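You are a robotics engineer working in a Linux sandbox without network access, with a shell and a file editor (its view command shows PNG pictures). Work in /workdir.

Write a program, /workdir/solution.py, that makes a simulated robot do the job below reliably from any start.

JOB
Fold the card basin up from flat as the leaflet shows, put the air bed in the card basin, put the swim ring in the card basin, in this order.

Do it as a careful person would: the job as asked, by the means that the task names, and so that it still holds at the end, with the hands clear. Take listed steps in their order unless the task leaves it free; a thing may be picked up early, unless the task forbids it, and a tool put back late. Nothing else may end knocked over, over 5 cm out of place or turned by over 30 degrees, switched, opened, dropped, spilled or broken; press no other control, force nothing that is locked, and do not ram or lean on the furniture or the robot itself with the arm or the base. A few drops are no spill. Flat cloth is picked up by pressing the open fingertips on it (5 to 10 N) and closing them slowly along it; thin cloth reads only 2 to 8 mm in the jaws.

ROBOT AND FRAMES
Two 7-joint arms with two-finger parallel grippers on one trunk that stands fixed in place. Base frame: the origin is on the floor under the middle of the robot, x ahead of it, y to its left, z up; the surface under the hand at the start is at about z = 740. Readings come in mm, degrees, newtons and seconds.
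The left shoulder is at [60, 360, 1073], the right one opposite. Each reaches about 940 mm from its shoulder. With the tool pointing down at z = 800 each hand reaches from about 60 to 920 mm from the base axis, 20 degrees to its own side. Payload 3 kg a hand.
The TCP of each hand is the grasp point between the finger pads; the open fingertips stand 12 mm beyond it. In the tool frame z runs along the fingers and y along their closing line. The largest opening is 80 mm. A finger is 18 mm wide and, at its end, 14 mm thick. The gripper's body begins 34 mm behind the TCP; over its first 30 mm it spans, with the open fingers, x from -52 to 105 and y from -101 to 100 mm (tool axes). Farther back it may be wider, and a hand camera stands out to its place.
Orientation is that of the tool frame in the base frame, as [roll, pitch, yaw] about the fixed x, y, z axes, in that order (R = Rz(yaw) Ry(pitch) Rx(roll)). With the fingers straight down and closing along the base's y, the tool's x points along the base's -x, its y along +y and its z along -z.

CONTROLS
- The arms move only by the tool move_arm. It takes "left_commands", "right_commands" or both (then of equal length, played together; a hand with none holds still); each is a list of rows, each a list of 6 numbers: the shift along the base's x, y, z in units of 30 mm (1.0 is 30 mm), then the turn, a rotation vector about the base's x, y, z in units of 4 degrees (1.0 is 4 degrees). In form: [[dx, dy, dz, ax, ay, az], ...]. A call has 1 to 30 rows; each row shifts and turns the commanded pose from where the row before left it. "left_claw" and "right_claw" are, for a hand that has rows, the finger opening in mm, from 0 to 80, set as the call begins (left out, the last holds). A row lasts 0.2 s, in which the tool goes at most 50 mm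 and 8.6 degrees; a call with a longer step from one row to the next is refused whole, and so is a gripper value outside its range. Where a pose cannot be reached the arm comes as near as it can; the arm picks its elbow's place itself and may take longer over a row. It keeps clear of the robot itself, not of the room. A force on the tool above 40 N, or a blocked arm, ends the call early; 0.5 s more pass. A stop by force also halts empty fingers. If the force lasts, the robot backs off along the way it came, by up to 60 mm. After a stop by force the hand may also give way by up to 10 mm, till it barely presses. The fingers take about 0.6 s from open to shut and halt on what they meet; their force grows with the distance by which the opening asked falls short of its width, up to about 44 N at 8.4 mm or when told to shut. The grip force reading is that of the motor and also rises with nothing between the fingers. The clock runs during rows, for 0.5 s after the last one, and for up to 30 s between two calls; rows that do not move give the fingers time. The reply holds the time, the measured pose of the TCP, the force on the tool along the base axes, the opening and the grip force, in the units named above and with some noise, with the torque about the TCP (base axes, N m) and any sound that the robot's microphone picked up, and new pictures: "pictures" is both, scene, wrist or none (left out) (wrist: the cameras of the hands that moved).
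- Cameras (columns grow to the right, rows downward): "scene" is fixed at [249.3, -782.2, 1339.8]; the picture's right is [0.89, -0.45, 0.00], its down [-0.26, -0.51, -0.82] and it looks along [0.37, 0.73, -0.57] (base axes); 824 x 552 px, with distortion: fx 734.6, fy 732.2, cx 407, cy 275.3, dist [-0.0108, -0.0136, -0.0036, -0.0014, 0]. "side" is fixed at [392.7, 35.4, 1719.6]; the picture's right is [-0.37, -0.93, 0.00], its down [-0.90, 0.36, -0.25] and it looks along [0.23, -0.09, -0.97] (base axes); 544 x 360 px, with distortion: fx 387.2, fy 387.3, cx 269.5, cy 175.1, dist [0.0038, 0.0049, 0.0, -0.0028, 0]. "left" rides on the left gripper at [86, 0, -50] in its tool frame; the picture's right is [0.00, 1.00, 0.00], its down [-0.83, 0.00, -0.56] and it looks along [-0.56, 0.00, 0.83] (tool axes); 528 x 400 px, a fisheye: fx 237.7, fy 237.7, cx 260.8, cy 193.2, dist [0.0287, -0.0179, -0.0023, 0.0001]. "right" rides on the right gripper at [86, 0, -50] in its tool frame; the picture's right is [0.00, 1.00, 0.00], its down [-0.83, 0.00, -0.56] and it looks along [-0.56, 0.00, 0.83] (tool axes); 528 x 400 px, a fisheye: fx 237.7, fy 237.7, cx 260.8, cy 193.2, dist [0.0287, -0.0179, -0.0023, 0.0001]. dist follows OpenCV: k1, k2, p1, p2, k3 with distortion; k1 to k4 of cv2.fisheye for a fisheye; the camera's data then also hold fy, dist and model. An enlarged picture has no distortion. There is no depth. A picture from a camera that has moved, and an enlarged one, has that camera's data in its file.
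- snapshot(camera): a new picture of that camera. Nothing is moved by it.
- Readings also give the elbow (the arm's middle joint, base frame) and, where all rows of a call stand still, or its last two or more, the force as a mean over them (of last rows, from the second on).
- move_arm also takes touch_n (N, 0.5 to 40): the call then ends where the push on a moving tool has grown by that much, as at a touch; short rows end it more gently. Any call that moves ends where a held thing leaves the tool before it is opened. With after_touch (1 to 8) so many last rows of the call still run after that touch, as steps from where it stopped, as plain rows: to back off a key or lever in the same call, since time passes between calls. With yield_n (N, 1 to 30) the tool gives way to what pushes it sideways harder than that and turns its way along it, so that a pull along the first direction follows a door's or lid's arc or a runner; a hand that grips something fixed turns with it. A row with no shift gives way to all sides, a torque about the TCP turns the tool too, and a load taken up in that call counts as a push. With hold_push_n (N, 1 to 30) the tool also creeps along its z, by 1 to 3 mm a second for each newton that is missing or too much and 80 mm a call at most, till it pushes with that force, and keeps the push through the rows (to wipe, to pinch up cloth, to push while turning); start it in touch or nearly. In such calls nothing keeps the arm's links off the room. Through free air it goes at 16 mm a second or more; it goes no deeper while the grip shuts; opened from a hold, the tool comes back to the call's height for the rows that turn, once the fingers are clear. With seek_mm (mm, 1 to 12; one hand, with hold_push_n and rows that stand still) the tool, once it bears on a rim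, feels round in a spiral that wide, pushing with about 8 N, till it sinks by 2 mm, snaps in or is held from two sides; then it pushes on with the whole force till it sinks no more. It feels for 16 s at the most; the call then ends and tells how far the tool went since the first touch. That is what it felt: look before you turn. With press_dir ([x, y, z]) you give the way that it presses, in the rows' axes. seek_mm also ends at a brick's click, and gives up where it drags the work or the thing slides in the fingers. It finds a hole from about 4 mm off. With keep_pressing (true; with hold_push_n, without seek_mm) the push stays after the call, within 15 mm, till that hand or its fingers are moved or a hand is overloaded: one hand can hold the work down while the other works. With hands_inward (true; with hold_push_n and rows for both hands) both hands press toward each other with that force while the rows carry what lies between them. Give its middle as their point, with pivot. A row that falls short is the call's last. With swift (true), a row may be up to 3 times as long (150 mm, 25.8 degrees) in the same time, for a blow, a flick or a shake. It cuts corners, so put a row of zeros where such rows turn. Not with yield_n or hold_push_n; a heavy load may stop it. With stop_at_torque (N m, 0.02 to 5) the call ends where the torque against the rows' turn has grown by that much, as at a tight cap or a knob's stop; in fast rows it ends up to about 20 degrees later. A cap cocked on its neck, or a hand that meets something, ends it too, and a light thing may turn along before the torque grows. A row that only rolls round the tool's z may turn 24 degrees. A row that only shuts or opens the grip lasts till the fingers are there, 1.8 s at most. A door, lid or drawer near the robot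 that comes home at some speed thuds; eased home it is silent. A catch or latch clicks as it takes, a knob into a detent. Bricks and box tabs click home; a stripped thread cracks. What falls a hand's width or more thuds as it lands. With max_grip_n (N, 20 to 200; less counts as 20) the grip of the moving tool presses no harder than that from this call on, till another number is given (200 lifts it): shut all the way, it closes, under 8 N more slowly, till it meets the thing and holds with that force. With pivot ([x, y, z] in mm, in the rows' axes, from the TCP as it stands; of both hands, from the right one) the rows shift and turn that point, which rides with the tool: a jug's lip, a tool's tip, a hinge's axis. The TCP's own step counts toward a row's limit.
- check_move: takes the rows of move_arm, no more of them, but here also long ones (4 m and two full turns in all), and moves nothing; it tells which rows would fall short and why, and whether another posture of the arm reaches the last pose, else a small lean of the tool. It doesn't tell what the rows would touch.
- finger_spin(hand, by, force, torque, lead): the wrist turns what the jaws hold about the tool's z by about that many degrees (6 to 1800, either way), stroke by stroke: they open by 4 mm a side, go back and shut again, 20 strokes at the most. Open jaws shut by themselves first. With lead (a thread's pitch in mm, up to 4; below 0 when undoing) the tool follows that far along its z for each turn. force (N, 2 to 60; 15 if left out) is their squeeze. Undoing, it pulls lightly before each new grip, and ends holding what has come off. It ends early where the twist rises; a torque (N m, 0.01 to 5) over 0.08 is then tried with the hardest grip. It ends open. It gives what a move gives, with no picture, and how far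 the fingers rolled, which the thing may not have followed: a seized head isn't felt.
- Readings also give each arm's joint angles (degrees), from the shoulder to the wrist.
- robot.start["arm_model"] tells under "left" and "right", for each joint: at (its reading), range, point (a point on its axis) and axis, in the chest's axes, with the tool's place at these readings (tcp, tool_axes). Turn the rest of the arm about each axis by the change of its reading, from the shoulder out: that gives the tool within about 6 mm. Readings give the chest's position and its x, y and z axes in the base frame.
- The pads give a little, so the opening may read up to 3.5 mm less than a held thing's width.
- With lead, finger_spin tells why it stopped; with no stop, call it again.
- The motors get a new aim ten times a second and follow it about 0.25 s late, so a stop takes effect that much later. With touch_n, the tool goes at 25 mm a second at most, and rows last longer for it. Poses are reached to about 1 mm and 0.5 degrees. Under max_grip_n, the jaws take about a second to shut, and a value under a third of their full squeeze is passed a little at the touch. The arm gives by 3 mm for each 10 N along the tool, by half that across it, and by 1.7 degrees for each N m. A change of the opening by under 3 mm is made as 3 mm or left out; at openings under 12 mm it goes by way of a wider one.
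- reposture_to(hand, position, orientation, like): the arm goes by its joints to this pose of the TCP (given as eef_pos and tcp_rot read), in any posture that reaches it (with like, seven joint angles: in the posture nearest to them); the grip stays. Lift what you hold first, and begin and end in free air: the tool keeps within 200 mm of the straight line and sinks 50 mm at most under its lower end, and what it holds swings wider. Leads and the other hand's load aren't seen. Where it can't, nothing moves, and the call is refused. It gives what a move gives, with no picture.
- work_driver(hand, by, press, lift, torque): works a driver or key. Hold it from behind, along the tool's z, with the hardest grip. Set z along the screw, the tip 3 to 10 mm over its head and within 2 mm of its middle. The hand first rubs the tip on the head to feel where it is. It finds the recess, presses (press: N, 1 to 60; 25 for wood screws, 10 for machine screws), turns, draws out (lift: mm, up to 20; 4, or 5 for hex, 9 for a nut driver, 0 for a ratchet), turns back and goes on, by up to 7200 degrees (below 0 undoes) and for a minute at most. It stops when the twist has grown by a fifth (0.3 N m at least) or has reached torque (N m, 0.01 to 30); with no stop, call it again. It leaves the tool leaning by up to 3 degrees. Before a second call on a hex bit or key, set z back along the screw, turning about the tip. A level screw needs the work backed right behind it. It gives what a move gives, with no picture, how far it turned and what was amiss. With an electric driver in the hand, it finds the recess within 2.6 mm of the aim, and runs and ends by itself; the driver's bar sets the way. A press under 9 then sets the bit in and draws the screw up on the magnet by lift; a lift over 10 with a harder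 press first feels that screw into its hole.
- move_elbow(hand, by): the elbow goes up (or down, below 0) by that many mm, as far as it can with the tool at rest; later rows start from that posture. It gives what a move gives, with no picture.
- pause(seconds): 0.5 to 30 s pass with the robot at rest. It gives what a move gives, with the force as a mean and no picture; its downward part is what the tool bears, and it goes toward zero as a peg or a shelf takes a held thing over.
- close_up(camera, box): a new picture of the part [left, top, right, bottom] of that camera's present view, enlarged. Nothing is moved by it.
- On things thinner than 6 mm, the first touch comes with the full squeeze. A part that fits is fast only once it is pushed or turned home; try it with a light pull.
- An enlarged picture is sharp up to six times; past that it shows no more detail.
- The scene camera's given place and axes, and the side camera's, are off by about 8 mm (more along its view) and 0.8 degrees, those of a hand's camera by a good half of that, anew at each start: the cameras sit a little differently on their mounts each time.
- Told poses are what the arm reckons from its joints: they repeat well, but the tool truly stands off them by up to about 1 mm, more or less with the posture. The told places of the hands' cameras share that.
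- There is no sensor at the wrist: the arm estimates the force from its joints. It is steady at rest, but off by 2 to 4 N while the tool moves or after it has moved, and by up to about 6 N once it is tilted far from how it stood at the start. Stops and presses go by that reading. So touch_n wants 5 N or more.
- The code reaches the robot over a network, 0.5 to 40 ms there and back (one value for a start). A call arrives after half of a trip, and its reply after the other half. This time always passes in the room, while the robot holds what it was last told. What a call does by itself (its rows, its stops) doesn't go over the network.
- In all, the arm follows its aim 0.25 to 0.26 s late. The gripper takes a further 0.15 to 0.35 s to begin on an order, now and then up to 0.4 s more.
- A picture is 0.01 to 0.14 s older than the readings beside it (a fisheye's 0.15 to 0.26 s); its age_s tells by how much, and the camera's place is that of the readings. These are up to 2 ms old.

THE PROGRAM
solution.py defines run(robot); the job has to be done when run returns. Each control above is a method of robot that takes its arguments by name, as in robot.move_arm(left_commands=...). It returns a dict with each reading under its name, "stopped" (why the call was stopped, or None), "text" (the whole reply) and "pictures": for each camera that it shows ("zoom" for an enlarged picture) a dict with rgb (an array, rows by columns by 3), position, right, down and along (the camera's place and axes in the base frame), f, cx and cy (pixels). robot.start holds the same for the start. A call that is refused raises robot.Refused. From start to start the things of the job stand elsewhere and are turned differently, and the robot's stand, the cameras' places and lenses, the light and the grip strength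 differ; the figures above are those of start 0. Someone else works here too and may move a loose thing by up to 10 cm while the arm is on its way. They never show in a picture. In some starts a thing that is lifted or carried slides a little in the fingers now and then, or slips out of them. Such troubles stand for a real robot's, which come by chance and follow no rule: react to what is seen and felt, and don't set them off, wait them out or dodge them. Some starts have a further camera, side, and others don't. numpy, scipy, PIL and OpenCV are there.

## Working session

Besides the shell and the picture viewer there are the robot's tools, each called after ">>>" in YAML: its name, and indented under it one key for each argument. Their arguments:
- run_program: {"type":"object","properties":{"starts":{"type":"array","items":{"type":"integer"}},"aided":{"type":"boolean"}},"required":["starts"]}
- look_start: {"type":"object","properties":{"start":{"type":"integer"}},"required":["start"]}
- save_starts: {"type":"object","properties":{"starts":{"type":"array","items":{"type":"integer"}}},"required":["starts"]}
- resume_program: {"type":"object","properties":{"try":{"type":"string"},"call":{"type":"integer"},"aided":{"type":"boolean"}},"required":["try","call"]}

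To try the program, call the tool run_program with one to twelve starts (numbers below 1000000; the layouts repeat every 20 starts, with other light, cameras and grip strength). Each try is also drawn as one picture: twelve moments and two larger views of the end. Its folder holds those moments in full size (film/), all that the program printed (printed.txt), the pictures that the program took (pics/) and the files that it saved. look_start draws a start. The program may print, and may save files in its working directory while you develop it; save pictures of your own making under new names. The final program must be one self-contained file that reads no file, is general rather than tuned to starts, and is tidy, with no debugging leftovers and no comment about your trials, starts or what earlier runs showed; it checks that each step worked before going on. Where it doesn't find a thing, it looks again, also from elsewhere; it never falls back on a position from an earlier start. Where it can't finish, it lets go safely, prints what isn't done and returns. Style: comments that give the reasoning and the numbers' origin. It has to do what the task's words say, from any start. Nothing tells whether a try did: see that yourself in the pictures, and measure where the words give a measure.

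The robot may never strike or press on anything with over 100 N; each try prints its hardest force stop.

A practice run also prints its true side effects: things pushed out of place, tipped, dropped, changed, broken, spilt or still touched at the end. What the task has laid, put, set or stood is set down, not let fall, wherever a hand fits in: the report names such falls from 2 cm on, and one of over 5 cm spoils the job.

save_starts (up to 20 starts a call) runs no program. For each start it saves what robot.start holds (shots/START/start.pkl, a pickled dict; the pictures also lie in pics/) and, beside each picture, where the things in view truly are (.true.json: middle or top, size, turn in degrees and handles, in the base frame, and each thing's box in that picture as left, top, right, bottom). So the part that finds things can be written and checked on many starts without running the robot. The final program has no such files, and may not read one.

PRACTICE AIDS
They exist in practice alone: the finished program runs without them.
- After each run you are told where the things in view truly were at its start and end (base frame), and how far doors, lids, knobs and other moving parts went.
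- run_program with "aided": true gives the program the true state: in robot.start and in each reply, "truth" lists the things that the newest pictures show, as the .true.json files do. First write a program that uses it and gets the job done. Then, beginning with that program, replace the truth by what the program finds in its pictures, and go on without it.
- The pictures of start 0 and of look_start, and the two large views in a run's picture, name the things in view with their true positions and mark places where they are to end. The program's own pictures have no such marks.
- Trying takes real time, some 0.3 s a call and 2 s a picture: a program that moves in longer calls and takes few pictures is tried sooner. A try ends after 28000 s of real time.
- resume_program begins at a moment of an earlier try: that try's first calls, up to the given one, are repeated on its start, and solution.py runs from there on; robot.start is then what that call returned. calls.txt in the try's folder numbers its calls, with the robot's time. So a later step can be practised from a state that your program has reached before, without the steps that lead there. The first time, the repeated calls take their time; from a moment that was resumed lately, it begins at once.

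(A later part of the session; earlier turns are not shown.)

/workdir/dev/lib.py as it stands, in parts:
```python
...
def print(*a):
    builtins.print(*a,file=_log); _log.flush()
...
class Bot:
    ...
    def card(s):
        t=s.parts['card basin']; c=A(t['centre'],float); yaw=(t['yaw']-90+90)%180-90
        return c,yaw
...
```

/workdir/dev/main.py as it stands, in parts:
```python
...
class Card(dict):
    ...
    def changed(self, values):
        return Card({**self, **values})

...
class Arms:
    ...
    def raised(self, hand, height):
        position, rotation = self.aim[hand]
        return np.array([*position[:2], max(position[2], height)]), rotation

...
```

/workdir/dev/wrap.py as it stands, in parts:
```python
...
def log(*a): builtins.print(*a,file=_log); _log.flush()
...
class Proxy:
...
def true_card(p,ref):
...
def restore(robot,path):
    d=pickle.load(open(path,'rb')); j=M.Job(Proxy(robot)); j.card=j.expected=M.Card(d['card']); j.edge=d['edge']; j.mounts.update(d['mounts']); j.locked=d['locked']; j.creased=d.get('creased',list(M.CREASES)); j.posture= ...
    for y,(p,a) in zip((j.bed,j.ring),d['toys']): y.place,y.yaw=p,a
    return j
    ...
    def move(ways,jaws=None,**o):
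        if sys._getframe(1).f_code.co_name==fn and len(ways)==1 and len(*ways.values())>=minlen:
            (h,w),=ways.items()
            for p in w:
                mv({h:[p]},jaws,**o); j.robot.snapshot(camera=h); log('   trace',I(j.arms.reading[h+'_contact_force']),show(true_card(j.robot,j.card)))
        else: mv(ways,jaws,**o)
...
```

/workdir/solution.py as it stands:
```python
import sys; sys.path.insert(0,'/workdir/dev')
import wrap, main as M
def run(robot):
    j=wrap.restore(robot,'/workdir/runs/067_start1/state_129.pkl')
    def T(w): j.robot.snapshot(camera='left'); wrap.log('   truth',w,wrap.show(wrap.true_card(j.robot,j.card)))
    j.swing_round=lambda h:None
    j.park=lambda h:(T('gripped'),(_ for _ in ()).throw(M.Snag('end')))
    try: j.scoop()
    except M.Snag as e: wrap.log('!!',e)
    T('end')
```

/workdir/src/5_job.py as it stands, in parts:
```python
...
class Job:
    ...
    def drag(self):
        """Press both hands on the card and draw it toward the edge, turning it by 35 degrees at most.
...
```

```bash
cd /workdir; ./lg 068 all | cut -c1-250; python3 - <<'P'
import json,re
print(open('/workdir/runs/068_start1/calls.txt').read()[-1500:])
P
```

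```text
### runs/068_start1/
#1 [177] scoop:980 r:(278,-6,785) F(0,0,2) w79.8 s-31(151,-62,-2,42)
#2 [179] press:912 l:(371,105,845) F(0,0,1) w75.6 s26(152,-52,33,-13) r:(278,-6,785) F(-1,0,0) w79.8 s-31(151,-62,-2,42)
#   unmoved left 0.001
#5 [181] press:914 l:(371,105,760) F(0,0,0) w75.6 s28(146,-73,28,1) r:(278,-6,785) F(-1,0,0) w79.8 s-31(151,-62,-2,42)
#6 [184] press:915 l:(372,105,754) F(-3,4,19) w75.5 s28(145,-74,28,2) r:(278,-6,785) F(-1,0,0) w79.8 s-31(151,-62,-2,42)
#7 [191] scoop:983 l:(372,105,754) F(-2,3,17) w75.5 s28(145,-74,28,2) r:(316,-6,791) F(-4,0,0) w80.0 s-21(148,-62,1,30)
#8 [192] scoop:983 l:(372,105,754) F(-2,2,17) w75.5 s28(145,-74,28,3) r:(324,-5,793) F(-4,-1,0) w80.0 s-17(148,-57,2,23)
#9 [194] scoop:989 l:(372,105,754) F(-2,2,18) w75.5 s28(145,-74,28,3) r:(314,-6,788) F(-2,-2,0) w60.3 s-17(148,-57,2,24)
#10 [195] scoop:989 l:(372,105,754) F(-2,2,18) w75.5 s28(145,-74,28,3) r:(305,-6,785) F(-3,0,0) w40.5 s-18(149,-57,2,26)
#11 [197] scoop:989 l:(372,105,754) F(-2,2,18) w75.5 s28(145,-74,28,3) r:(298,-6,782) F(-2,0,0) w23.8 s-18(149,-58,1,27)
#12 [198] scoop:989 l:(372,105,754) F(-2,2,18) w75.5 s28(145,-74,28,3) r:(293,-6,780) F(-2,-2,1) w11.9 s-19(149,-58,1,28)
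#13 [198] scoop:991 l:(372,105,754) F(-2,2,18) w75.5 s28(145,-74,28,3) r:(288,-6,778) F(0,0,0) w11.9 s-19(150,-58,1,29)
#14 [200] shut_on_wall:956 l:(372,105,754) F(-2,2,17) w75.5 s28(145,-74,28,3) r:(288,-6,778) F(1,-2,3) w1.8 s-19(150,-58,0,29)
   truth gripped (372.0,50.0,1.0) W 68 0
!! end
   truth end (372.0,50.0,1.0) W 68 0

74 113.5 s reposture_to
75 114.2 s reposture_to
76 115.2 s pause
77 115.2 s snapshot
78 115.2 s snapshot
79 117.5 s move_arm
80 118.9 s move_arm
81 119.9 s pause
82 119.9 s snapshot
83 121.3 s move_arm
84 123.8 s move_arm
85 125.3 s move_arm
86 127.0 s move_arm
87 128.8 s move_arm
88 130.0 s move_arm
89 131.4 s move_arm
90 132.2 s reposture_to
91 133.0 s reposture_to
92 134.0 s pause
93 134.0 s snapshot
94 134.0 s snapshot
95 136.7 s move_arm
96 137.8 s move_arm
97 138.7 s reposture_to
98 139.4 s reposture_to
99 140.4 s pause
100 140.4 s snapshot
101 140.4 s snapshot
102 143.5 s move_arm
103 144.4 s move_arm
104 145.4 s pause
105 145.4 s snapshot
106 146.8 s move_arm
107 149.3 s move_arm
108 151.4 s move_arm
109 153.0 s move_arm
110 154.4 s move_arm
111 155.1 s reposture_to
112 156.1 s reposture_to
113 157.1 s pause
114 157.1 s snapshot
115 157.1 s snapshot
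116 159.3 s move_arm
117 160.2 s move_arm
118 161.2 s pause
119 161.2 s snapshot
120 163.3 s move_arm
121 165.8 s move_arm
122 167.4 s move_arm
123 169.7 s move_arm
124 171.0 s move_arm
125 171.7 s reposture_to
126 172.5 s reposture_to
127 173.5 s pause
128 173.5 s snapshot
129 173.5 s snapshot
130 176.8 s move_arm
131 178.8 s move_arm
132 179.8 s pause
133 179.8 s snapshot
134 181.2 s move_arm
135 184.5 s move_arm
136 191.0 s move_arm
137 192.3 s move_arm
138 193.7 s move_arm
139 195.2 s move_arm
140 196.6 s move_arm
141 197.5 s move_arm
142 198.4 s move_arm
143 199.5 s move_arm
144 199.5 s snapshot
145 199.5 s snapshot
```

```bash
cd /workdir; sed -i 's#067_start1/state_129#067_start0/state_090#' solution.py
```

```text
(no output)
```

>>> resume_program:
  try: "067_start0"
  call: 90
  aided: true

```text
start 0: the program ran to its end; ended at 150 s after 16 calls; force stops 0; side effects: card pool is still touched; card pool front is still touched; picture: runs/069_start0/film.png
truly, at the start (base frame, mm): card basin middle [687.0, -103.0, 741.0], turned -135.0 degrees; air bed middle [637.0, -419.0, 749.0], turned 126.0 degrees; card basin top [690.0, -106.0, 742.0], turned -135.0 degrees; swim ring middle [621.0, 143.0, 749.0], turned -82.0 degrees; card basin left front ear middle [715.0, 52.0, 741.0], turned to 0.0 degrees (shut 90.0, open 0.0); card basin front wall middle [622.0, -37.0, 741.0], turned to 0.0 degrees (shut 90.0, open 0.0); card basin right inner wall middle [562.0, -226.0, 741.0], turned to 0.0 degrees (shut 90.0, open 0.0); card basin left wall top middle [794.0, 3.0, 741.0], turned to 0.0 degrees (shut 90.0, open 0.0); card basin left outer wall middle [776.0, -16.0, 741.0], turned to 0.0 degrees (shut 90.0, open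 0.0); card basin left inner wall middle [812.0, 20.0, 741.0], turned to 0.0 degrees (shut 90.0, open 0.0); card basin right wall top middle [580.0, -208.0, 741.0], turned to 0.0 degrees (shut 90.0, open 0.0); card basin right back ear middle [659.0, -258.0, 741.0], turned to 0.0 degrees (shut 90.0, open 0.0); card basin right outer wall middle [598.0, -190.0, 741.0], turned to 0.0 degrees (shut 90.0, open 0.0); card basin right front ear middle [532.0, -129.0, 741.0], turned to 0.0 degrees (shut 90.0, open 0.0); card basin left back ear middle [842.0, -77.0, 741.0], turned to 0.0 degrees (shut 90.0, open 0.0); card basin back wall middle [752.0, -169.0, 741.0], turned to -0.0 degrees (shut 90.0, open 0.0)
truly, at the end (base frame, mm): card basin middle [521.0, 49.0, 741.0], turned -90.0 degrees; air bed middle [637.0, -419.0, 749.0], turned 126.0 degrees; card basin top [525.0, 49.0, 742.0], turned -90.0 degrees; card basin front wall middle [444.0, 49.0, 763.0], turned to 66.9 degrees (shut 90.0, open 0.0); card basin left outer wall middle [521.0, 174.0, 741.0], turned to 0.0 degrees (shut 90.0, open 0.0); card basin right front ear middle [445.0, -80.0, 761.0], turned to 0.0 degrees (shut 90.0, open 0.0); card basin left wall top middle [521.0, 200.0, 741.0], turned to 0.1 degrees (shut 90.0, open 0.0); card basin left front ear middle [443.0, 178.0, 761.0], turned to 0.0 degrees (shut 90.0, open 0.0); card basin back wall middle [613.0, 50.0, 741.0], turned to 0.0 degrees (shut 90.0, open 0.0); card basin right outer wall middle [522.0, -75.0, 741.0], turned to 0.0 degrees (shut 90.0, open 0.0); card basin left back ear middle [611.0, 178.0, 741.0], turned to 0.0 degrees (shut 90.0, open 0.0); card basin left inner wall middle [520.0, 225.0, 741.0], turned to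 -0.0 degrees (shut 90.0, open 0.0); card basin right wall top middle [522.0, -101.0, 741.0], turned to 0.0 degrees (shut 90.0, open 0.0); card basin right inner wall middle [522.0, -126.0, 741.0], turned to 0.0 degrees (shut 90.0, open 0.0); card basin right back ear middle [613.0, -79.0, 741.0], turned to 0.0 degrees (shut 90.0, open 0.0)
truly, parts that move: card basin left front ear turns from 90 (shut) to 0 (open) degrees: 0 at the start, 0 to 0 on the way, 0 at the end; card basin front wall turns from 90 (shut) to 0 (open) degrees: 0 at the start, 0 to 66.9 on the way, 66.9 at the end; card basin right inner wall turns from 90 (shut) to 0 (open) degrees: 0 at the start, 0 to 0 on the way, 0 at the end; card basin left wall top turns from 90 (shut) to 0 (open) degrees: 0 at the start, 0 to 0.1 on the way, 0.1 at the end; card basin left outer wall turns from 90 (shut) to 0 (open) degrees: 0 at the start, 0 to 0 on the way, 0 at the end; card basin left inner wall turns from 90 (shut) to 0 (open) degrees: 0 at the start, 0 to 0 on the way, -0 at the end; card basin right wall top turns from 90 (shut) to 0 (open) degrees: 0 at the start, 0 to 0 on the way, 0 at the end; card basin right back ear turns from 90 (shut) to 0 (open) degrees: 0 at the start, 0 to 0 on the way, 0 at the end
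```

```bash
cd /workdir; ./lg 069 all | cut -c1-250
```

```text
### runs/069_start0/
#1 [129] scoop:980 r:(425,-4,785) F(-1,1,0) w79.6 s28(134,-104,43,38)
#2 [131] press:912 l:(520,105,844) F(-1,0,0) w76.0 s37(128,-56,46,-24) r:(425,-4,785) F(-2,0,-1) w79.6 s28(134,-104,43,38)
#   unmoved left 0.002
#5 [133] press:914 l:(520,106,760) F(-1,0,1) w76.0 s38(124,-66,41,-18) r:(425,-4,785) F(-2,0,-1) w79.6 s28(134,-104,43,38)
#6 [136] press:915 l:(520,105,754) F(-4,4,16) w76.0 s38(124,-67,40,-18) r:(425,-4,785) F(-2,0,-1) w79.6 s28(134,-104,43,38)
#7 [143] scoop:983 l:(521,105,754) F(-3,2,15) w76.0 s38(124,-67,40,-18) r:(464,-4,791) F(-4,1,-4) w80.0 s29(129,-96,40,26)
#8 [144] scoop:983 l:(521,105,754) F(-2,2,15) w76.0 s38(124,-67,40,-18) r:(471,-4,793) F(-3,2,-2) w79.8 s30(128,-92,39,21)
#9 [145] scoop:989 l:(521,105,754) F(-1,2,15) w76.0 s38(124,-67,40,-18) r:(462,-4,788) F(-1,2,-2) w60.0 s30(128,-92,38,22)
#10 [147] scoop:989 l:(521,105,754) F(-1,2,16) w76.0 s38(124,-67,40,-18) r:(453,-4,785) F(-1,2,-2) w40.2 s29(129,-94,39,24)
#11 [148] scoop:989 l:(521,105,754) F(-1,2,15) w76.0 s38(124,-67,40,-18) r:(446,-4,781) F(-1,0,-1) w24.4 s30(130,-95,39,25)
#12 [148] scoop:989 l:(521,105,754) F(-1,2,15) w76.0 s38(124,-67,40,-18) r:(440,-4,780) F(0,0,-2) w12.6 s30(131,-95,39,26)
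#13 [150] scoop:991 l:(521,105,754) F(-1,2,15) w76.0 s38(124,-67,40,-18) r:(435,-4,778) F(-1,1,-3) w12.6 s30(131,-96,40,27)
#14 [150] shut_on_wall:956 l:(521,105,754) F(-1,1,15) w75.8 s38(124,-67,40,-18) r:(437,-3,778) F(2,3,0) w1.8 s30(131,-96,40,27)
   truth gripped (521.0,49.0,0.0) W 67 0
!! end
   truth end (521.0,49.0,0.0) W 67 0
```

```bash
cd /workdir; ls runs | tail -5; grep -n "press(" src/5_job.py; ./lg 067_start1 all | sed -n '1,/^== #129/p' | grep -E "^==|true|drag:935|>>" | cut -c1-200; ./lg 067_start0 | grep -E "^==|true|>>" | head -24 | cut -c1-160
```

```text
067_start1
067_start16
067_start7
068_start1
069_start0
284:    def press(self, tips, force):
316:        self.press(tips(card, 2), 14)
362:        self.press({'left': (card.point(0, 55, 2), across('left', card['yaw']))}, 22)
== #11 survey est (516.3,-136.6,17.4) W 0 0   bed(544,-417)e(-1,-1) ring(526,130)e(1,-1)
        true (516.0,-136.0,18.0) W 0 0
#20 [30] set_down:836 l:(450,344,757) F(0,0,0) w53.2 s28(147,-75,27,55) >> stopped in row 4 (left hand): the force on the tool changed by as much as was asked; the commanded pose now lies on the row's
== #32 look est (516.4,-136.5,17.4) W 0 0   bed(543,-417)e(-2,-1) ring(450,345)e(-1,1)
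        true (516.0,-136.0,18.0) W 0 0
#39 [56] drag:935 l:(462,37,754) F(1,-4,12) w48.8 s49(125,-77,48,-1) r:(476,-186,755) F(1,-8,19) w48.8 s38(137,-75,38,-20)
#40 [63] drag:935 l:(423,100,754) F(3,-4,11) w48.8 s46(137,-82,44,-5) r:(415,-122,755) F(2,-5,16) w48.8 s38(141,-78,37,0)
#41 [69] drag:935 l:(386,159,754) F(3,-6,12) w48.6 s43(147,-87,40,-10) r:(359,-62,755) F(2,-5,16) w49.0 s39(141,-80,38,17)
== #48 look est (408.2,37.2,10.6) W 0 0   bed(544,-417)e(-1,-1) ring(450,345)e(-1,1)
        true (406.0,38.0,11.0) W 0 0
#55 [90] drag:935 l:(382,159,754) F(2,-3,15) w48.4 s48(148,-90,44,-5) r:(361,-63,755) F(4,-4,18) w50.9 s31(142,-73,31,10)
== #62 look est (385.5,48.7,6.3) W 0 0   bed(544,-417)e(-1,-1) ring(453,342)e(2,-2)
        true (385.0,49.0,7.0) W 0 0
#69 [107] drag:935 l:(379,160,754) F(0,0,1) w49.0 s26(149,-78,25,-2) r:(381,-63,755) F(-1,0,0) w51.1 s31(140,-71,31,1) >> stopped in row 7 (right hand): the force on the tool passed its limit at 40 N 
== #78 look est (383.2,48.8,5.4) W 0 0   bed(544,-417)e(-1,-1) ring(453,343)e(2,-1)
        true (383.0,49.0,6.0) W 0 0
#85 [125] drag:935 l:(378,161,754) F(-1,0,0) w49.0 s25(149,-77,25,-2) r:(381,-63,755) F(1,0,0) w51.1 s29(140,-69,30,0) >> stopped in row 6 (left hand): the force on the tool passed its limit at 40 N (
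== #101 look est (380.7,48.8,4.4) W 1 3 E 0 0 -2 -2 R 2 -4 0 L 3 -3 -4   bed(544,-417)e(-1,-1) ring(452,343)e(1,-1)
        true (381.0,49.0,5.0) W 0 0
#108 [151] drag:935 l:(375,161,754) F(1,2,16) w49.4 s34(149,-84,32,-2) r:(368,-63,755) F(6,-3,15) w48.8 s25(142,-68,26,4)
== #115 look est (375.3,50.0,2.0) W 1 3 E 0 0 -2 -2 R 2 -4 0 L 3 -3 -4   bed(544,-417)e(-1,-1) ring(453,343)e(2,-1)
        true (375.0,50.0,2.0) W 0 0
#122 [167] drag:935 l:(373,162,754) F(0,1,12) w51.6 s29(150,-81,28,-2) r:(370,-62,755) F(5,-2,16) w51.1 s29(141,-71,30,4)
== #129 look est (371.5,50.2,0.6) W 1 3 E 0 0 -2 -2 R 2 -4 0 L 3 -3 -4   bed(544,-417)e(-1,-1) ring(453,343)e(2,-1)
== #11 survey est (687.3,-102.2,-45.2) W 0 0   bed(638,-416)e(1,3) ring(621,143)e(0,0)
        true (687.0,-103.0,-45.0) W 0 0
#20 [29] set_down:836 l:(562,348,757) F(0,0,0) w52.8 s31(129,-63,34,44) >> stopped in row 4 (left hand): the force on the tool changed by as much as was asked; 
== #32 look est (687.2,-102.3,-45.3) W 0 0   bed(639,-415)e(2,4) ring(561,348)e(0,0)
        true (687.0,-103.0,-45.0) W 0 0
== #47 look est (622.1,-32.7,-24.4) W 0 0   bed(639,-415)e(2,4) ring(561,348)e(0,0)
        true (622.0,-32.0,-24.0) W 0 0
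== #62 look est (540.1,44.7,-5.9) W 0 0   bed(639,-415)e(2,4) ring(561,348)e(0,0)
        true (540.0,45.0,-6.0) W 0 0
== #76 look est (524.7,49.3,-2.2) W 0 0   bed(639,-415)e(2,4) ring(562,348)e(1,0)
        true (524.0,49.0,-2.0) W 0 0
== #90 look est (519.5,50.5,-0.5) W 0 0   bed(639,-415)e(2,4) ring(561,347)e(0,-1)
        true (519.0,50.0,-1.0) W 0 0
#104 [151] shut_on_wall:950 l:(520,106,754) F(0,2,3) w75.8 s38(124,-67,40,-18) r:(437,-3,780) F(-1,0,-1) w1.2 s29(131,-96,40,28) >> stopped in row 1 (left hand)
#105 [151] let_go:753 l:(520,106,754) F(-1,0,1) w75.8 s38(124,-67,40,-18) r:(438,-3,780) F(0,1,-1) w1.2 s29(131,-97,40,28) >> stopped in row 1 (left hand): the 
== #113 look est (527.0,50.2,2.5) W 34 1   bed(639,-415)e(2,4) ring(561,347)e(0,-1)
        true (527.0,49.0,2.0) W 33 0 E 0 0 0 1 R 0 0 0 L 0 0 0
== #127 look est (520.2,49.9,0.4) W 33 1   bed(639,-415)e(2,4) ring(561,347)e(0,-1)
        true (520.0,49.0,0.0) W 33 0 E 0 0 0 1 R 0 0 0 L 0 0 0
#141 [199] shut_on_wall:950 l:(520,104,754) F(0,-1,1) w76.0 s38(124,-67,41,-18) r:(438,-5,779) F(1,1,-1) w1.2 s29(131,-96,39,26) >> stopped in row 1 (left hand)
== #150 look est (553.8,53.6,5.1) W 34 2   bed(639,-415)e(2,4) ring(562,348)e(1,0)
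        true (553.0,54.0,5.0) W 35 0
== #164 look est (525.1,51.6,1.3) W 35 1   bed(639,-415)e(2,4) ring(561,348)e(0,0)
        true (525.0,51.0,1.0) W 35 0
```

```bash
cd /workdir; for r in 067_start0 067_start16 063_start3; do echo $r; ./lg $r all | grep -E "seat_tabs|roll_end:117|roll_end:11[6-9]" | cut -c1-220; done
```

```text
067_start0
#452 [722] roll_end:1162 l:(521,189,804) F(-1,0,-1) w40.0 s74(134,-85,56,64) r:(455,-59,776) F(0,1,-1) w1.8 s46(130,-77,47,-4)
#453 [729] roll_end:1167 l:(522,114,772) F(-1,-1,1) w40.0 s68(124,-87,66,77) r:(455,-58,775) F(0,2,-2) w1.8 s46(130,-77,47,-4)
#454 [730] roll_end:1167 l:(522,115,762) F(-1,-1,2) w40.0 s68(123,-88,65,77) r:(455,-58,775) F(0,2,-2) w1.8 s46(130,-77,47,-4)
#455 [731] roll_end:1173 l:(522,114,762) F(-2,-2,1) w28.4 s68(123,-88,65,77) r:(455,-58,775) F(1,2,-2) w1.8 s46(130,-77,47,-4)
#456 [732] roll_end:1173 l:(522,114,762) F(-2,-5,0) w17.6 s68(124,-88,65,77) r:(455,-57,776) F(1,5,-2) w1.8 s46(130,-77,47,-4)
#457 [734] seat_tabs:1190 l:(523,116,763) F(1,2,1) w8.0 s68(124,-88,65,77) r:(455,-59,775) F(0,0,-2) w1.8 s46(130,-77,47,-4)
#458 [736] seat_tabs:1191 l:(522,115,763) F(0,1,1) w7.8 s68(124,-88,65,78) r:(455,-59,775) F(0,1,-2) w29.8 s46(130,-77,47,-4)
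#459 [739] seat_tabs:1192 l:(522,116,756) F(-2,4,13) w7.6 s67(123,-89,64,78) r:(455,-59,775) F(1,1,-2) w29.8 s46(130,-77,47,-4)
#460 [739] seat_tabs:1195 l:(522,116,756) F(0,1,0) w13.6 s68(123,-88,64,78) r:(455,-59,775) F(0,1,-2) w29.8 s46(130,-77,47,-4) >> stopped in row 1 (left hand): the force on the tool passed its limit at 40 N (the readings
#478 [765] roll_end:1162 l:(521,138,802) F(-2,-1,0) w39.6 s73(131,-86,55,70) r:(455,-58,775) F(1,0,-1) w1.8 s46(130,-77,46,-4)
#479 [772] roll_end:1167 l:(522,115,772) F(0,1,0) w39.6 s67(124,-86,64,77) r:(455,-58,775) F(1,0,0) w1.8 s46(130,-77,46,-4)
#480 [773] roll_end:1167 l:(522,116,763) F(-1,2,-2) w39.6 s67(124,-87,64,78) r:(455,-58,775) F(1,0,0) w1.8 s46(130,-77,46,-4)
#481 [774] roll_end:1173 l:(522,116,763) F(-1,1,-2) w27.6 s67(124,-87,64,78) r:(455,-58,775) F(1,0,0) w1.8 s46(130,-77,46,-4)
#482 [775] roll_end:1173 l:(522,116,763) F(-1,1,-2) w15.6 s67(124,-87,64,78) r:(455,-58,775) F(1,0,0) w1.8 s46(130,-77,46,-4)
#483 [777] seat_tabs:1190 l:(522,116,763) F(-1,1,-2) w7.6 s67(124,-87,64,77) r:(455,-58,775) F(1,0,0) w1.8 s46(130,-77,46,-4)
#484 [778] seat_tabs:1191 l:(522,116,763) F(-1,2,-2) w7.6 s67(124,-87,64,77) r:(455,-58,775) F(1,0,0) w29.8 s46(130,-77,46,-4)
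#485 [781] seat_tabs:1192 l:(522,116,756) F(-1,1,10) w7.6 s67(123,-88,64,78) r:(455,-58,775) F(1,0,0) w29.8 s46(130,-77,46,-4)
#486 [782] seat_tabs:1195 l:(521,116,762) F(-1,0,-2) w13.6 s67(124,-87,64,78) r:(455,-58,775) F(1,0,0) w29.8 s46(130,-77,46,-4)
#487 [784] seat_tabs:1190 l:(522,116,762) F(-1,0,0) w6.8 s67(124,-87,64,78) r:(455,-58,775) F(1,0,0) w29.8 s46(130,-77,46,-4)
#488 [785] seat_tabs:1191 l:(521,116,762) F(-1,0,0) w6.8 s67(124,-87,64,78) r:(455,-58,775) F(1,0,0) w29.8 s46(130,-77,46,-4)
#489 [788] seat_tabs:1192 l:(522,116,754) F(-3,2,8) w7.0 s67(123,-88,64,78) r:(455,-58,775) F(1,0,0) w29.8 s46(130,-77,46,-4) >> heard: click, click
#506 [812] roll_end:1162 l:(453,90,775) F(-2,1,0) w1.8 s45(134,-78,46,-3) r:(528,-156,805) F(1,1,0) w40.0 s74(130,-84,56,64)
#507 [819] roll_end:1167 l:(453,90,775) F(-1,-1,-2) w1.8 s45(134,-78,46,-3) r:(526,-80,773) F(0,2,1) w40.0 s68(120,-86,66,76)
#508 [820] roll_end:1167 l:(453,90,775) F(-2,0,-2) w1.8 s45(134,-78,46,-4) r:(526,-81,762) F(1,1,1) w40.0 s68(119,-86,65,76)
#509 [821] roll_end:1173 l:(453,90,775) F(-1,-2,-1) w1.8 s45(134,-78,46,-4) r:(526,-81,762) F(1,2,0) w28.4 s68(119,-86,65,76)
#510 [822] roll_end:1173 l:(454,88,775) F(2,-6,-1) w1.8 s45(134,-79,45,-4) r:(526,-79,763) F(-1,6,0) w17.6 s68(119,-86,65,76)
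#511 [824] seat_tabs:1190 l:(453,90,775) F(0,-1,0) w1.8 s45(134,-78,46,-4) r:(527,-81,763) F(1,4,2) w8.0 s68(120,-86,65,77)
#512 [825] seat_tabs:1191 l:(453,90,775) F(0,0,0) w29.8 s45(134,-78,46,-4) r:(527,-82,763) F(1,2,2) w8.0 s68(120,-86,65,77)
#513 [828] seat_tabs:1192 l:(453,90,775) F(0,1,0) w29.8 s45(134,-78,46,-4) r:(527,-82,756) F(-2,-1,11) w8.0 s68(119,-87,64,77)
#514 [829] seat_tabs:1195 l:(453,90,775) F(0,0,0) w29.8 s45(134,-78,46,-4) r:(526,-82,763) F(0,1,-2) w14.0 s68(120,-87,65,77)
#515 [831] seat_tabs:1190 l:(453,90,775) F(0,0,0) w29.8 s45(134,-78,46,-4) r:(527,-82,763) F(1,1,-2) w6.4 s68(120,-87,65,77)
#516 [832] seat_tabs:1191 l:(453,90,775) F(0,0,0) w29.8 s45(134,-78,46,-4) r:(527,-82,763) F(1,1,-2) w6.4 s68(120,-87,65,77)
#517 [835] seat_tabs:1192 l:(453,90,775) F(0,0,0) w29.8 s45(134,-78,46,-4) r:(527,-81,754) F(-1,-3,9) w6.4 s68(119,-88,64,77) >> heard: click, click
067_start16
#349 [576] roll_end:1162 l:(425,192,805) F(0,1,0) w40.0 s73(150,-92,54,73) r:(362,-57,775) F(0,1,1) w1.8 s40(142,-80,40,8)
#350 [583] roll_end:1167 l:(426,117,772) F(-1,-1,3) w40.1 s69(139,-92,65,88) r:(362,-56,775) F(1,2,2) w1.8 s40(142,-80,40,8)
#351 [584] roll_end:1167 l:(427,118,763) F(-2,0,2) w40.1 s69(138,-93,64,88) r:(362,-57,775) F(1,2,2) w1.8 s40(142,-80,40,8)
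#352 [585] roll_end:1173 l:(426,117,763) F(-2,-3,1) w28.6 s69(139,-93,64,88) r:(361,-56,775) F(2,4,0) w1.8 s40(142,-80,40,8)
#353 [586] roll_end:1173 l:(426,115,763) F(-2,-7,0) w16.9 s70(138,-93,65,88) r:(362,-54,775) F(1,8,1) w1.8 s40(142,-80,40,8)
#354 [587] seat_tabs:1190 l:(427,117,763) F(-1,0,-1) w11.5 s69(139,-93,65,88) r:(362,-56,775) F(0,1,1) w1.8 s40(142,-80,40,8) >> stopped in row 4 (left hand): the held thing left the tool
#355 [589] seat_tabs:1191 l:(427,117,763) F(-1,1,-1) w7.1 s69(139,-93,65,88) r:(362,-56,775) F(0,1,1) w29.8 s40(142,-80,40,8)
#356 [592] seat_tabs:1192 l:(427,117,755) F(-2,2,12) w7.4 s69(138,-94,64,89) r:(362,-56,775) F(0,1,1) w29.8 s40(142,-80,40,8) >> heard: click, click
#373 [616] roll_end:1162 l:(357,93,775) F(-1,1,0) w1.8 s41(147,-84,40,10) r:(435,-153,805) F(0,2,0) w39.7 s73(145,-90,54,73)
#374 [622] roll_end:1167 l:(357,92,775) F(0,-1,0) w1.8 s41(147,-83,40,10) r:(432,-76,772) F(-1,1,3) w39.8 s69(134,-90,65,87)
#375 [624] roll_end:1167 l:(357,92,774) F(-1,0,0) w1.8 s41(147,-84,40,10) r:(432,-78,762) F(1,1,2) w39.8 s68(134,-91,64,88)
#376 [625] roll_end:1173 l:(357,92,775) F(-1,-1,0) w1.8 s41(147,-84,40,10) r:(432,-77,762) F(0,2,1) w28.1 s68(134,-91,64,88)
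#377 [626] roll_end:1173 l:(358,91,775) F(0,-5,0) w1.8 s41(147,-84,40,10) r:(432,-76,763) F(-2,6,1) w17.6 s68(134,-91,64,88)
#378 [628] seat_tabs:1190 l:(357,93,774) F(-2,1,0) w1.8 s41(147,-84,40,10) r:(432,-78,763) F(0,1,4) w8.2 s68(134,-91,64,88)
#379 [629] seat_tabs:1191 l:(357,93,774) F(-1,0,0) w29.8 s41(147,-84,40,10) r:(432,-78,763) F(0,1,4) w8.2 s68(134,-91,64,88)
#380 [632] seat_tabs:1192 l:(357,93,775) F(-2,1,0) w29.8 s41(147,-84,40,10) r:(433,-78,755) F(-2,-3,13) w7.8 s69(133,-93,64,88)
#381 [633] seat_tabs:1195 l:(357,93,774) F(-2,1,0) w29.8 s41(147,-84,40,10) r:(433,-78,762) F(0,-1,0) w13.8 s69(134,-91,65,87)
#382 [636] seat_tabs:1190 l:(357,93,774) F(-2,1,0) w29.8 s41(147,-84,40,10) r:(433,-77,762) F(0,0,0) w6.4 s69(134,-91,65,88)
#383 [637] seat_tabs:1191 l:(357,93,774) F(-2,1,0) w29.8 s41(147,-84,40,10) r:(433,-77,762) F(0,0,0) w6.5 s69(134,-91,65,88)
#384 [640] seat_tabs:1192 l:(357,93,774) F(-2,1,0) w29.8 s41(147,-84,40,10) r:(433,-77,754) F(0,-1,7) w6.5 s69(133,-92,64,88) >> heard: click, click
063_start3
#363 [654] seat_tabs:1151 l:(428,120,762) F(-3,-2,1) w7.4 s69(139,-93,65,85) r:(354,-50,775) F(0,4,0) w1.7 s42(142,-81,42,12) >> stopped in row 4 (left hand): the held thing left the tool
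#364 [656] seat_tabs:1152 l:(428,120,762) F(-3,0,2) w7.4 s69(139,-93,65,85) r:(354,-50,775) F(0,2,0) w29.8 s42(142,-81,42,12)
#365 [658] seat_tabs:1153 l:(428,120,756) F(-3,3,16) w7.8 s69(138,-94,64,85) r:(354,-50,775) F(0,2,0) w29.8 s42(142,-81,42,12)
#366 [659] seat_tabs:1156 l:(428,120,763) F(-2,0,1) w13.7 s69(139,-93,64,85) r:(354,-50,775) F(0,2,0) w29.8 s42(142,-81,42,12)
#367 [662] seat_tabs:1151 l:(428,120,763) F(-2,0,1) w7.0 s69(139,-93,64,85) r:(354,-50,775) F(0,2,0) w29.8 s42(142,-81,42,12)
#368 [663] seat_tabs:1152 l:(428,120,763) F(-2,0,1) w7.0 s69(139,-93,64,85) r:(354,-50,775) F(0,2,0) w29.8 s42(142,-81,42,12)
#369 [666] seat_tabs:1153 l:(428,120,755) F(-3,3,14) w7.2 s68(138,-94,64,85) r:(354,-50,775) F(0,2,0) w29.8 s42(142,-81,42,12) >> heard: click, click
#387 [699] seat_tabs:1151 l:(358,101,775) F(-1,4,1) w1.7 s43(148,-85,42,6) r:(423,-76,763) F(0,-1,2) w8.7 s68(135,-92,64,92)
#388 [700] seat_tabs:1152 l:(358,101,775) F(0,2,1) w29.8 s43(148,-85,42,6) r:(423,-75,763) F(-1,1,1) w8.2 s68(135,-92,64,92)
#389 [703] seat_tabs:1153 l:(358,101,775) F(0,2,1) w29.8 s43(148,-85,42,6) r:(423,-74,756) F(0,1,11) w8.2 s68(134,-92,64,92)
#390 [704] seat_tabs:1156 l:(358,100,775) F(0,1,1) w29.8 s43(148,-85,42,6) r:(423,-75,762) F(0,1,-1) w14.1 s69(135,-92,65,92)
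#391 [706] seat_tabs:1151 l:(358,101,775) F(0,1,1) w29.8 s43(148,-85,42,6) r:(423,-75,762) F(0,1,0) w6.5 s69(135,-92,65,92)
#392 [707] seat_tabs:1152 l:(358,101,775) F(0,1,1) w29.8 s43(148,-85,42,6) r:(423,-75,762) F(0,1,-1) w6.5 s69(135,-92,65,92)
#393 [710] seat_tabs:1153 l:(358,101,775) F(0,1,1) w29.8 s43(148,-85,42,6) r:(423,-75,755) F(-1,-1,9) w6.7 s69(134,-93,64,93) >> heard: click, click
```

```bash
cd /workdir; cat > solution.py <<'P'
import sys; sys.path.insert(0,'/workdir/dev')
import wrap, main as M, numpy as np
def run(robot):
    j=wrap.restore(robot,'/workdir/runs/067_start1/state_062.pkl')
    def T(): j.robot.snapshot(camera='left'); return wrap.true_card(j.robot,j.card)
    j.make_room=lambda c:None
    j.check_unmoved=lambda h:None
    press=j.press
    for force in (7,10,14):
        for goal in ((372,50,0),(410,45,8),):
            j.press=lambda tips,f: press(tips,force)
            g=j.card.changed(dict(zip(M.PLACE,map(float,goal)))); j.at_edge=lambda: g
            c0=j.card
            try: j.drag()
            except M.Snag as e: wrap.log('!!',e)
            j.arms.move({h:[j.arms.raised(h,880)] for h in M.HANDS},step=30)
            t=T(); j.card=j.card.changed({k:t[k] for k in M.PLACE})
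            wrap.log('   GAIN',force,[(round(g[k]-c0[k],1),round(t[k]-c0[k],1)) for k in M.PLACE])
P
```

```text
(no output)
```

>>> resume_program:
  try: "067_start1"
  call: 62
  aided: true

```text
start 1: the program ran to its end; ended at 147 s after 41 calls; force stops 3, the hardest at 61 N; side effects: none; picture: runs/070_start1/film.png
truly, at the start (base frame, mm): card basin middle [516.0, -136.0, 741.0], turned 108.0 degrees; air bed middle [545.0, -416.0, 749.0], turned 168.0 degrees; card basin top [513.0, -137.0, 742.0], turned 108.0 degrees; swim ring middle [525.0, 131.0, 749.0], turned -93.0 degrees; card basin right inner wall middle [463.0, 31.0, 741.0], turned to 0.0 degrees (shut 90.0, open 0.0); card basin right wall top middle [471.0, 7.0, 741.0], turned to 0.0 degrees (shut 90.0, open 0.0); card basin right outer wall middle [479.0, -18.0, 741.0], turned to 0.0 degrees (shut 90.0, open 0.0); card basin right front ear middle [564.0, 14.0, 741.0], turned to 0.0 degrees (shut 90.0, open 0.0); card basin right back ear middle [391.0, -41.0, 741.0], turned to 0.0 degrees (shut 90.0, open 0.0); card basin left inner wall middle [570.0, -303.0, 741.0], turned to 0.0 degrees (shut 90.0, open 0.0); card basin left back ear middle [469.0, -286.0, 741.0], turned to 0.0 degrees (shut 90.0, open 0.0); card basin left wall top middle [562.0, -279.0, 741.0], turned to 0.0 degrees (shut 90.0, open 0.0); card basin left outer wall middle [554.0, -255.0, 741.0], turned to 0.0 degrees (shut 90.0, open 0.0); card basin front wall middle [604.0, -108.0, 741.0], turned to 0.0 degrees (shut 90.0, open 0.0); card basin back wall middle [429.0, -164.0, 741.0], turned to -0.0 degrees (shut 90.0, open 0.0); card basin left front ear middle [642.0, -231.0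, 741.0], turned to 0.0 degrees (shut 90.0, open 0.0)
truly, at the end (base frame, mm): card basin middle [375.0, 49.0, 741.0], turned 90.0 degrees; air bed middle [545.0, -416.0, 749.0], turned 168.0 degrees; card basin top [371.0, 49.0, 742.0], turned 90.0 degrees; swim ring middle [451.0, 344.0, 749.0], turned -93.0 degrees; card basin left outer wall middle [376.0, -75.0, 741.0], turned to -0.0 degrees (shut 90.0, open 0.0); card basin right outer wall middle [374.0, 174.0, 741.0], turned to -0.0 degrees (shut 90.0, open 0.0); card basin left wall top middle [376.0, -101.0, 741.0], turned to 0.1 degrees (shut 90.0, open 0.0); card basin right wall top middle [374.0, 199.0, 741.0], turned to 0.3 degrees (shut 90.0, open 0.0); card basin left inner wall middle [376.0, -127.0, 741.0], turned to -0.0 degrees (shut 90.0, open 0.0); card basin right inner wall middle [374.0, 225.0, 741.0], turned to -0.0 degrees (shut 90.0, open 0.0); card basin right front ear middle [464.0, 178.0, 741.0], turned to 0.0 degrees (shut 90.0, open 0.0); card basin left back ear middle [285.0, -80.0, 741.0], turned to 0.0 degrees (shut 90.0, open 0.0); card basin left front ear middle [466.0, -79.0, 741.0], turned to 0.0 degrees (shut 90.0, open 0.0); card basin right back ear middle [283.0, 177.0, 741.0], turned to 0.0 degrees (shut 90.0, open 0.0); card basin back wall middle [283.0, 49.0, 741.0], turned to 0.0 degrees (shut 90.0, open 0.0); card basin front wall middle [467.0, 50.0, 741.0], turned to 0.0 degrees (shut 90.0, open 0.0)
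truly, parts that move: card basin right inner wall turns from 90 (shut) to 0 (open) degrees: 0 at the start, 0 to 0 on the way, -0 at the end; card basin right wall top turns from 90 (shut) to 0 (open) degrees: 0 at the start, 0 to 0.3 on the way, 0.3 at the end; card basin right outer wall turns from 90 (shut) to 0 (open) degrees: 0 at the start, 0 to 0 on the way, -0 at the end; card basin right front ear turns from 90 (shut) to 0 (open) degrees: 0 at the start, 0 to 0 on the way, 0 at the end; card basin right back ear turns from 90 (shut) to 0 (open) degrees: 0 at the start, 0 to 0 on the way, 0 at the end; card basin left inner wall turns from 90 (shut) to 0 (open) degrees: 0 at the start, 0 to 0 on the way, -0 at the end; card basin left back ear turns from 90 (shut) to 0 (open) degrees: 0 at the start, 0 to 0 on the way, 0 at the end; card basin left wall top turns from 90 (shut) to 0 (open) degrees: 0 at the start, 0 to 0.1 on the way, 0.1 at the end
```

```bash
cd /workdir; ./lg 070 all | grep -E "GAIN|drag:94|!!|press:915" | cut -c1-230
```

```text
#4 [102] press:915 l:(379,160,754) F(-2,1,7) w49.0 s26(149,-78,26,0) r:(392,-64,755) F(-3,-2,11) w49.0 s31(138,-71,32,-3)
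#5 [105] drag:941 l:(378,161,754) F(-2,0,7) w49.0 s26(149,-78,25,-6) r:(367,-63,755) F(3,-2,9) w48.7 s30(141,-72,30,7)
   GAIN 7 [(np.float64(-13.5), np.float64(-5.5)), (np.float64(1.3), np.float64(1.3)), (np.float64(-6.3), np.float64(-2.3))]
#11 [111] press:915 l:(384,162,754) F(-2,2,11) w49.0 s23(149,-75,23,-7) r:(376,-63,755) F(-1,-2,11) w49.0 s29(140,-71,30,4)
#12 [112] drag:941 l:(386,162,754) F(0,0,-1) w49.0 s23(149,-74,23,-7) r:(378,-62,755) F(0,0,0) w49.0 s29(140,-70,30,3) >> stopped in row 3 (left hand): the force on the tool passed its limit at 61 N (the readings are from after th
!! stopped in row 3 (left hand): the force on the tool passed its limit at 61 N (the readings are from after the stop)
   GAIN 7 [(30.0, 2.0), (-5.0, 0.0), (np.float64(4.0), np.float64(1.0))]
#18 [119] press:915 l:(376,162,754) F(-2,1,11) w49.0 s18(150,-71,18,-4) r:(387,-62,755) F(-2,-2,13) w49.0 s29(139,-70,30,-2)
#19 [121] drag:941 l:(377,162,754) F(-2,2,13) w49.0 s18(150,-71,18,-8) r:(368,-62,755) F(4,-1,10) w48.8 s28(141,-70,28,6)
   GAIN 10 [(-10.0, -8.0), (0.0, 0.0), (np.float64(-5.0), np.float64(-4.0))]
#25 [127] press:915 l:(381,162,755) F(-1,0,0) w49.0 s16(150,-68,16,-12) r:(367,-62,755) F(0,1,0) w49.0 s26(142,-69,27,6) >> stopped in row 5 (right hand): the force on the tool passed its limit at 40 N (the readings are from after
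!! stopped in row 5 (right hand): the force on the tool passed its limit at 40 N (the readings are from after the stop)
   GAIN 10 [(36.0, 0.0), (-5.0, 0.0), (np.float64(7.0), np.float64(0.0))]
#31 [134] press:915 l:(373,162,754) F(-2,3,15) w49.0 s12(152,-64,12,-10) r:(376,-62,755) F(0,-3,16) w49.0 s25(141,-67,27,0)
#32 [135] drag:941 l:(373,162,754) F(-2,3,18) w49.0 s12(152,-64,12,-10) r:(374,-62,755) F(6,-3,15) w48.8 s25(141,-67,26,1)
   GAIN 14 [(-2.0, -1.0), (0.0, 0.0), (np.float64(-1.0), np.float64(-1.0))]
#38 [143] press:915 l:(380,162,754) F(-1,3,18) w49.0 s12(151,-62,13,-16) r:(365,-62,755) F(-1,-2,17) w49.1 s23(142,-66,24,5)
#39 [145] drag:941 l:(381,162,754) F(0,1,4) w49.1 s12(151,-62,13,-16) r:(369,-62,755) F(-1,0,4) w49.0 s23(142,-65,24,4) >> stopped in row 4 (right hand): the force on the tool passed its limit at 40 N (the readings are from after 
!! stopped in row 4 (right hand): the force on the tool passed its limit at 40 N (the readings are from after the stop)
   GAIN 14 [(37.0, 2.0), (-5.0, -1.0), (np.float64(8.0), np.float64(0.0))]
```

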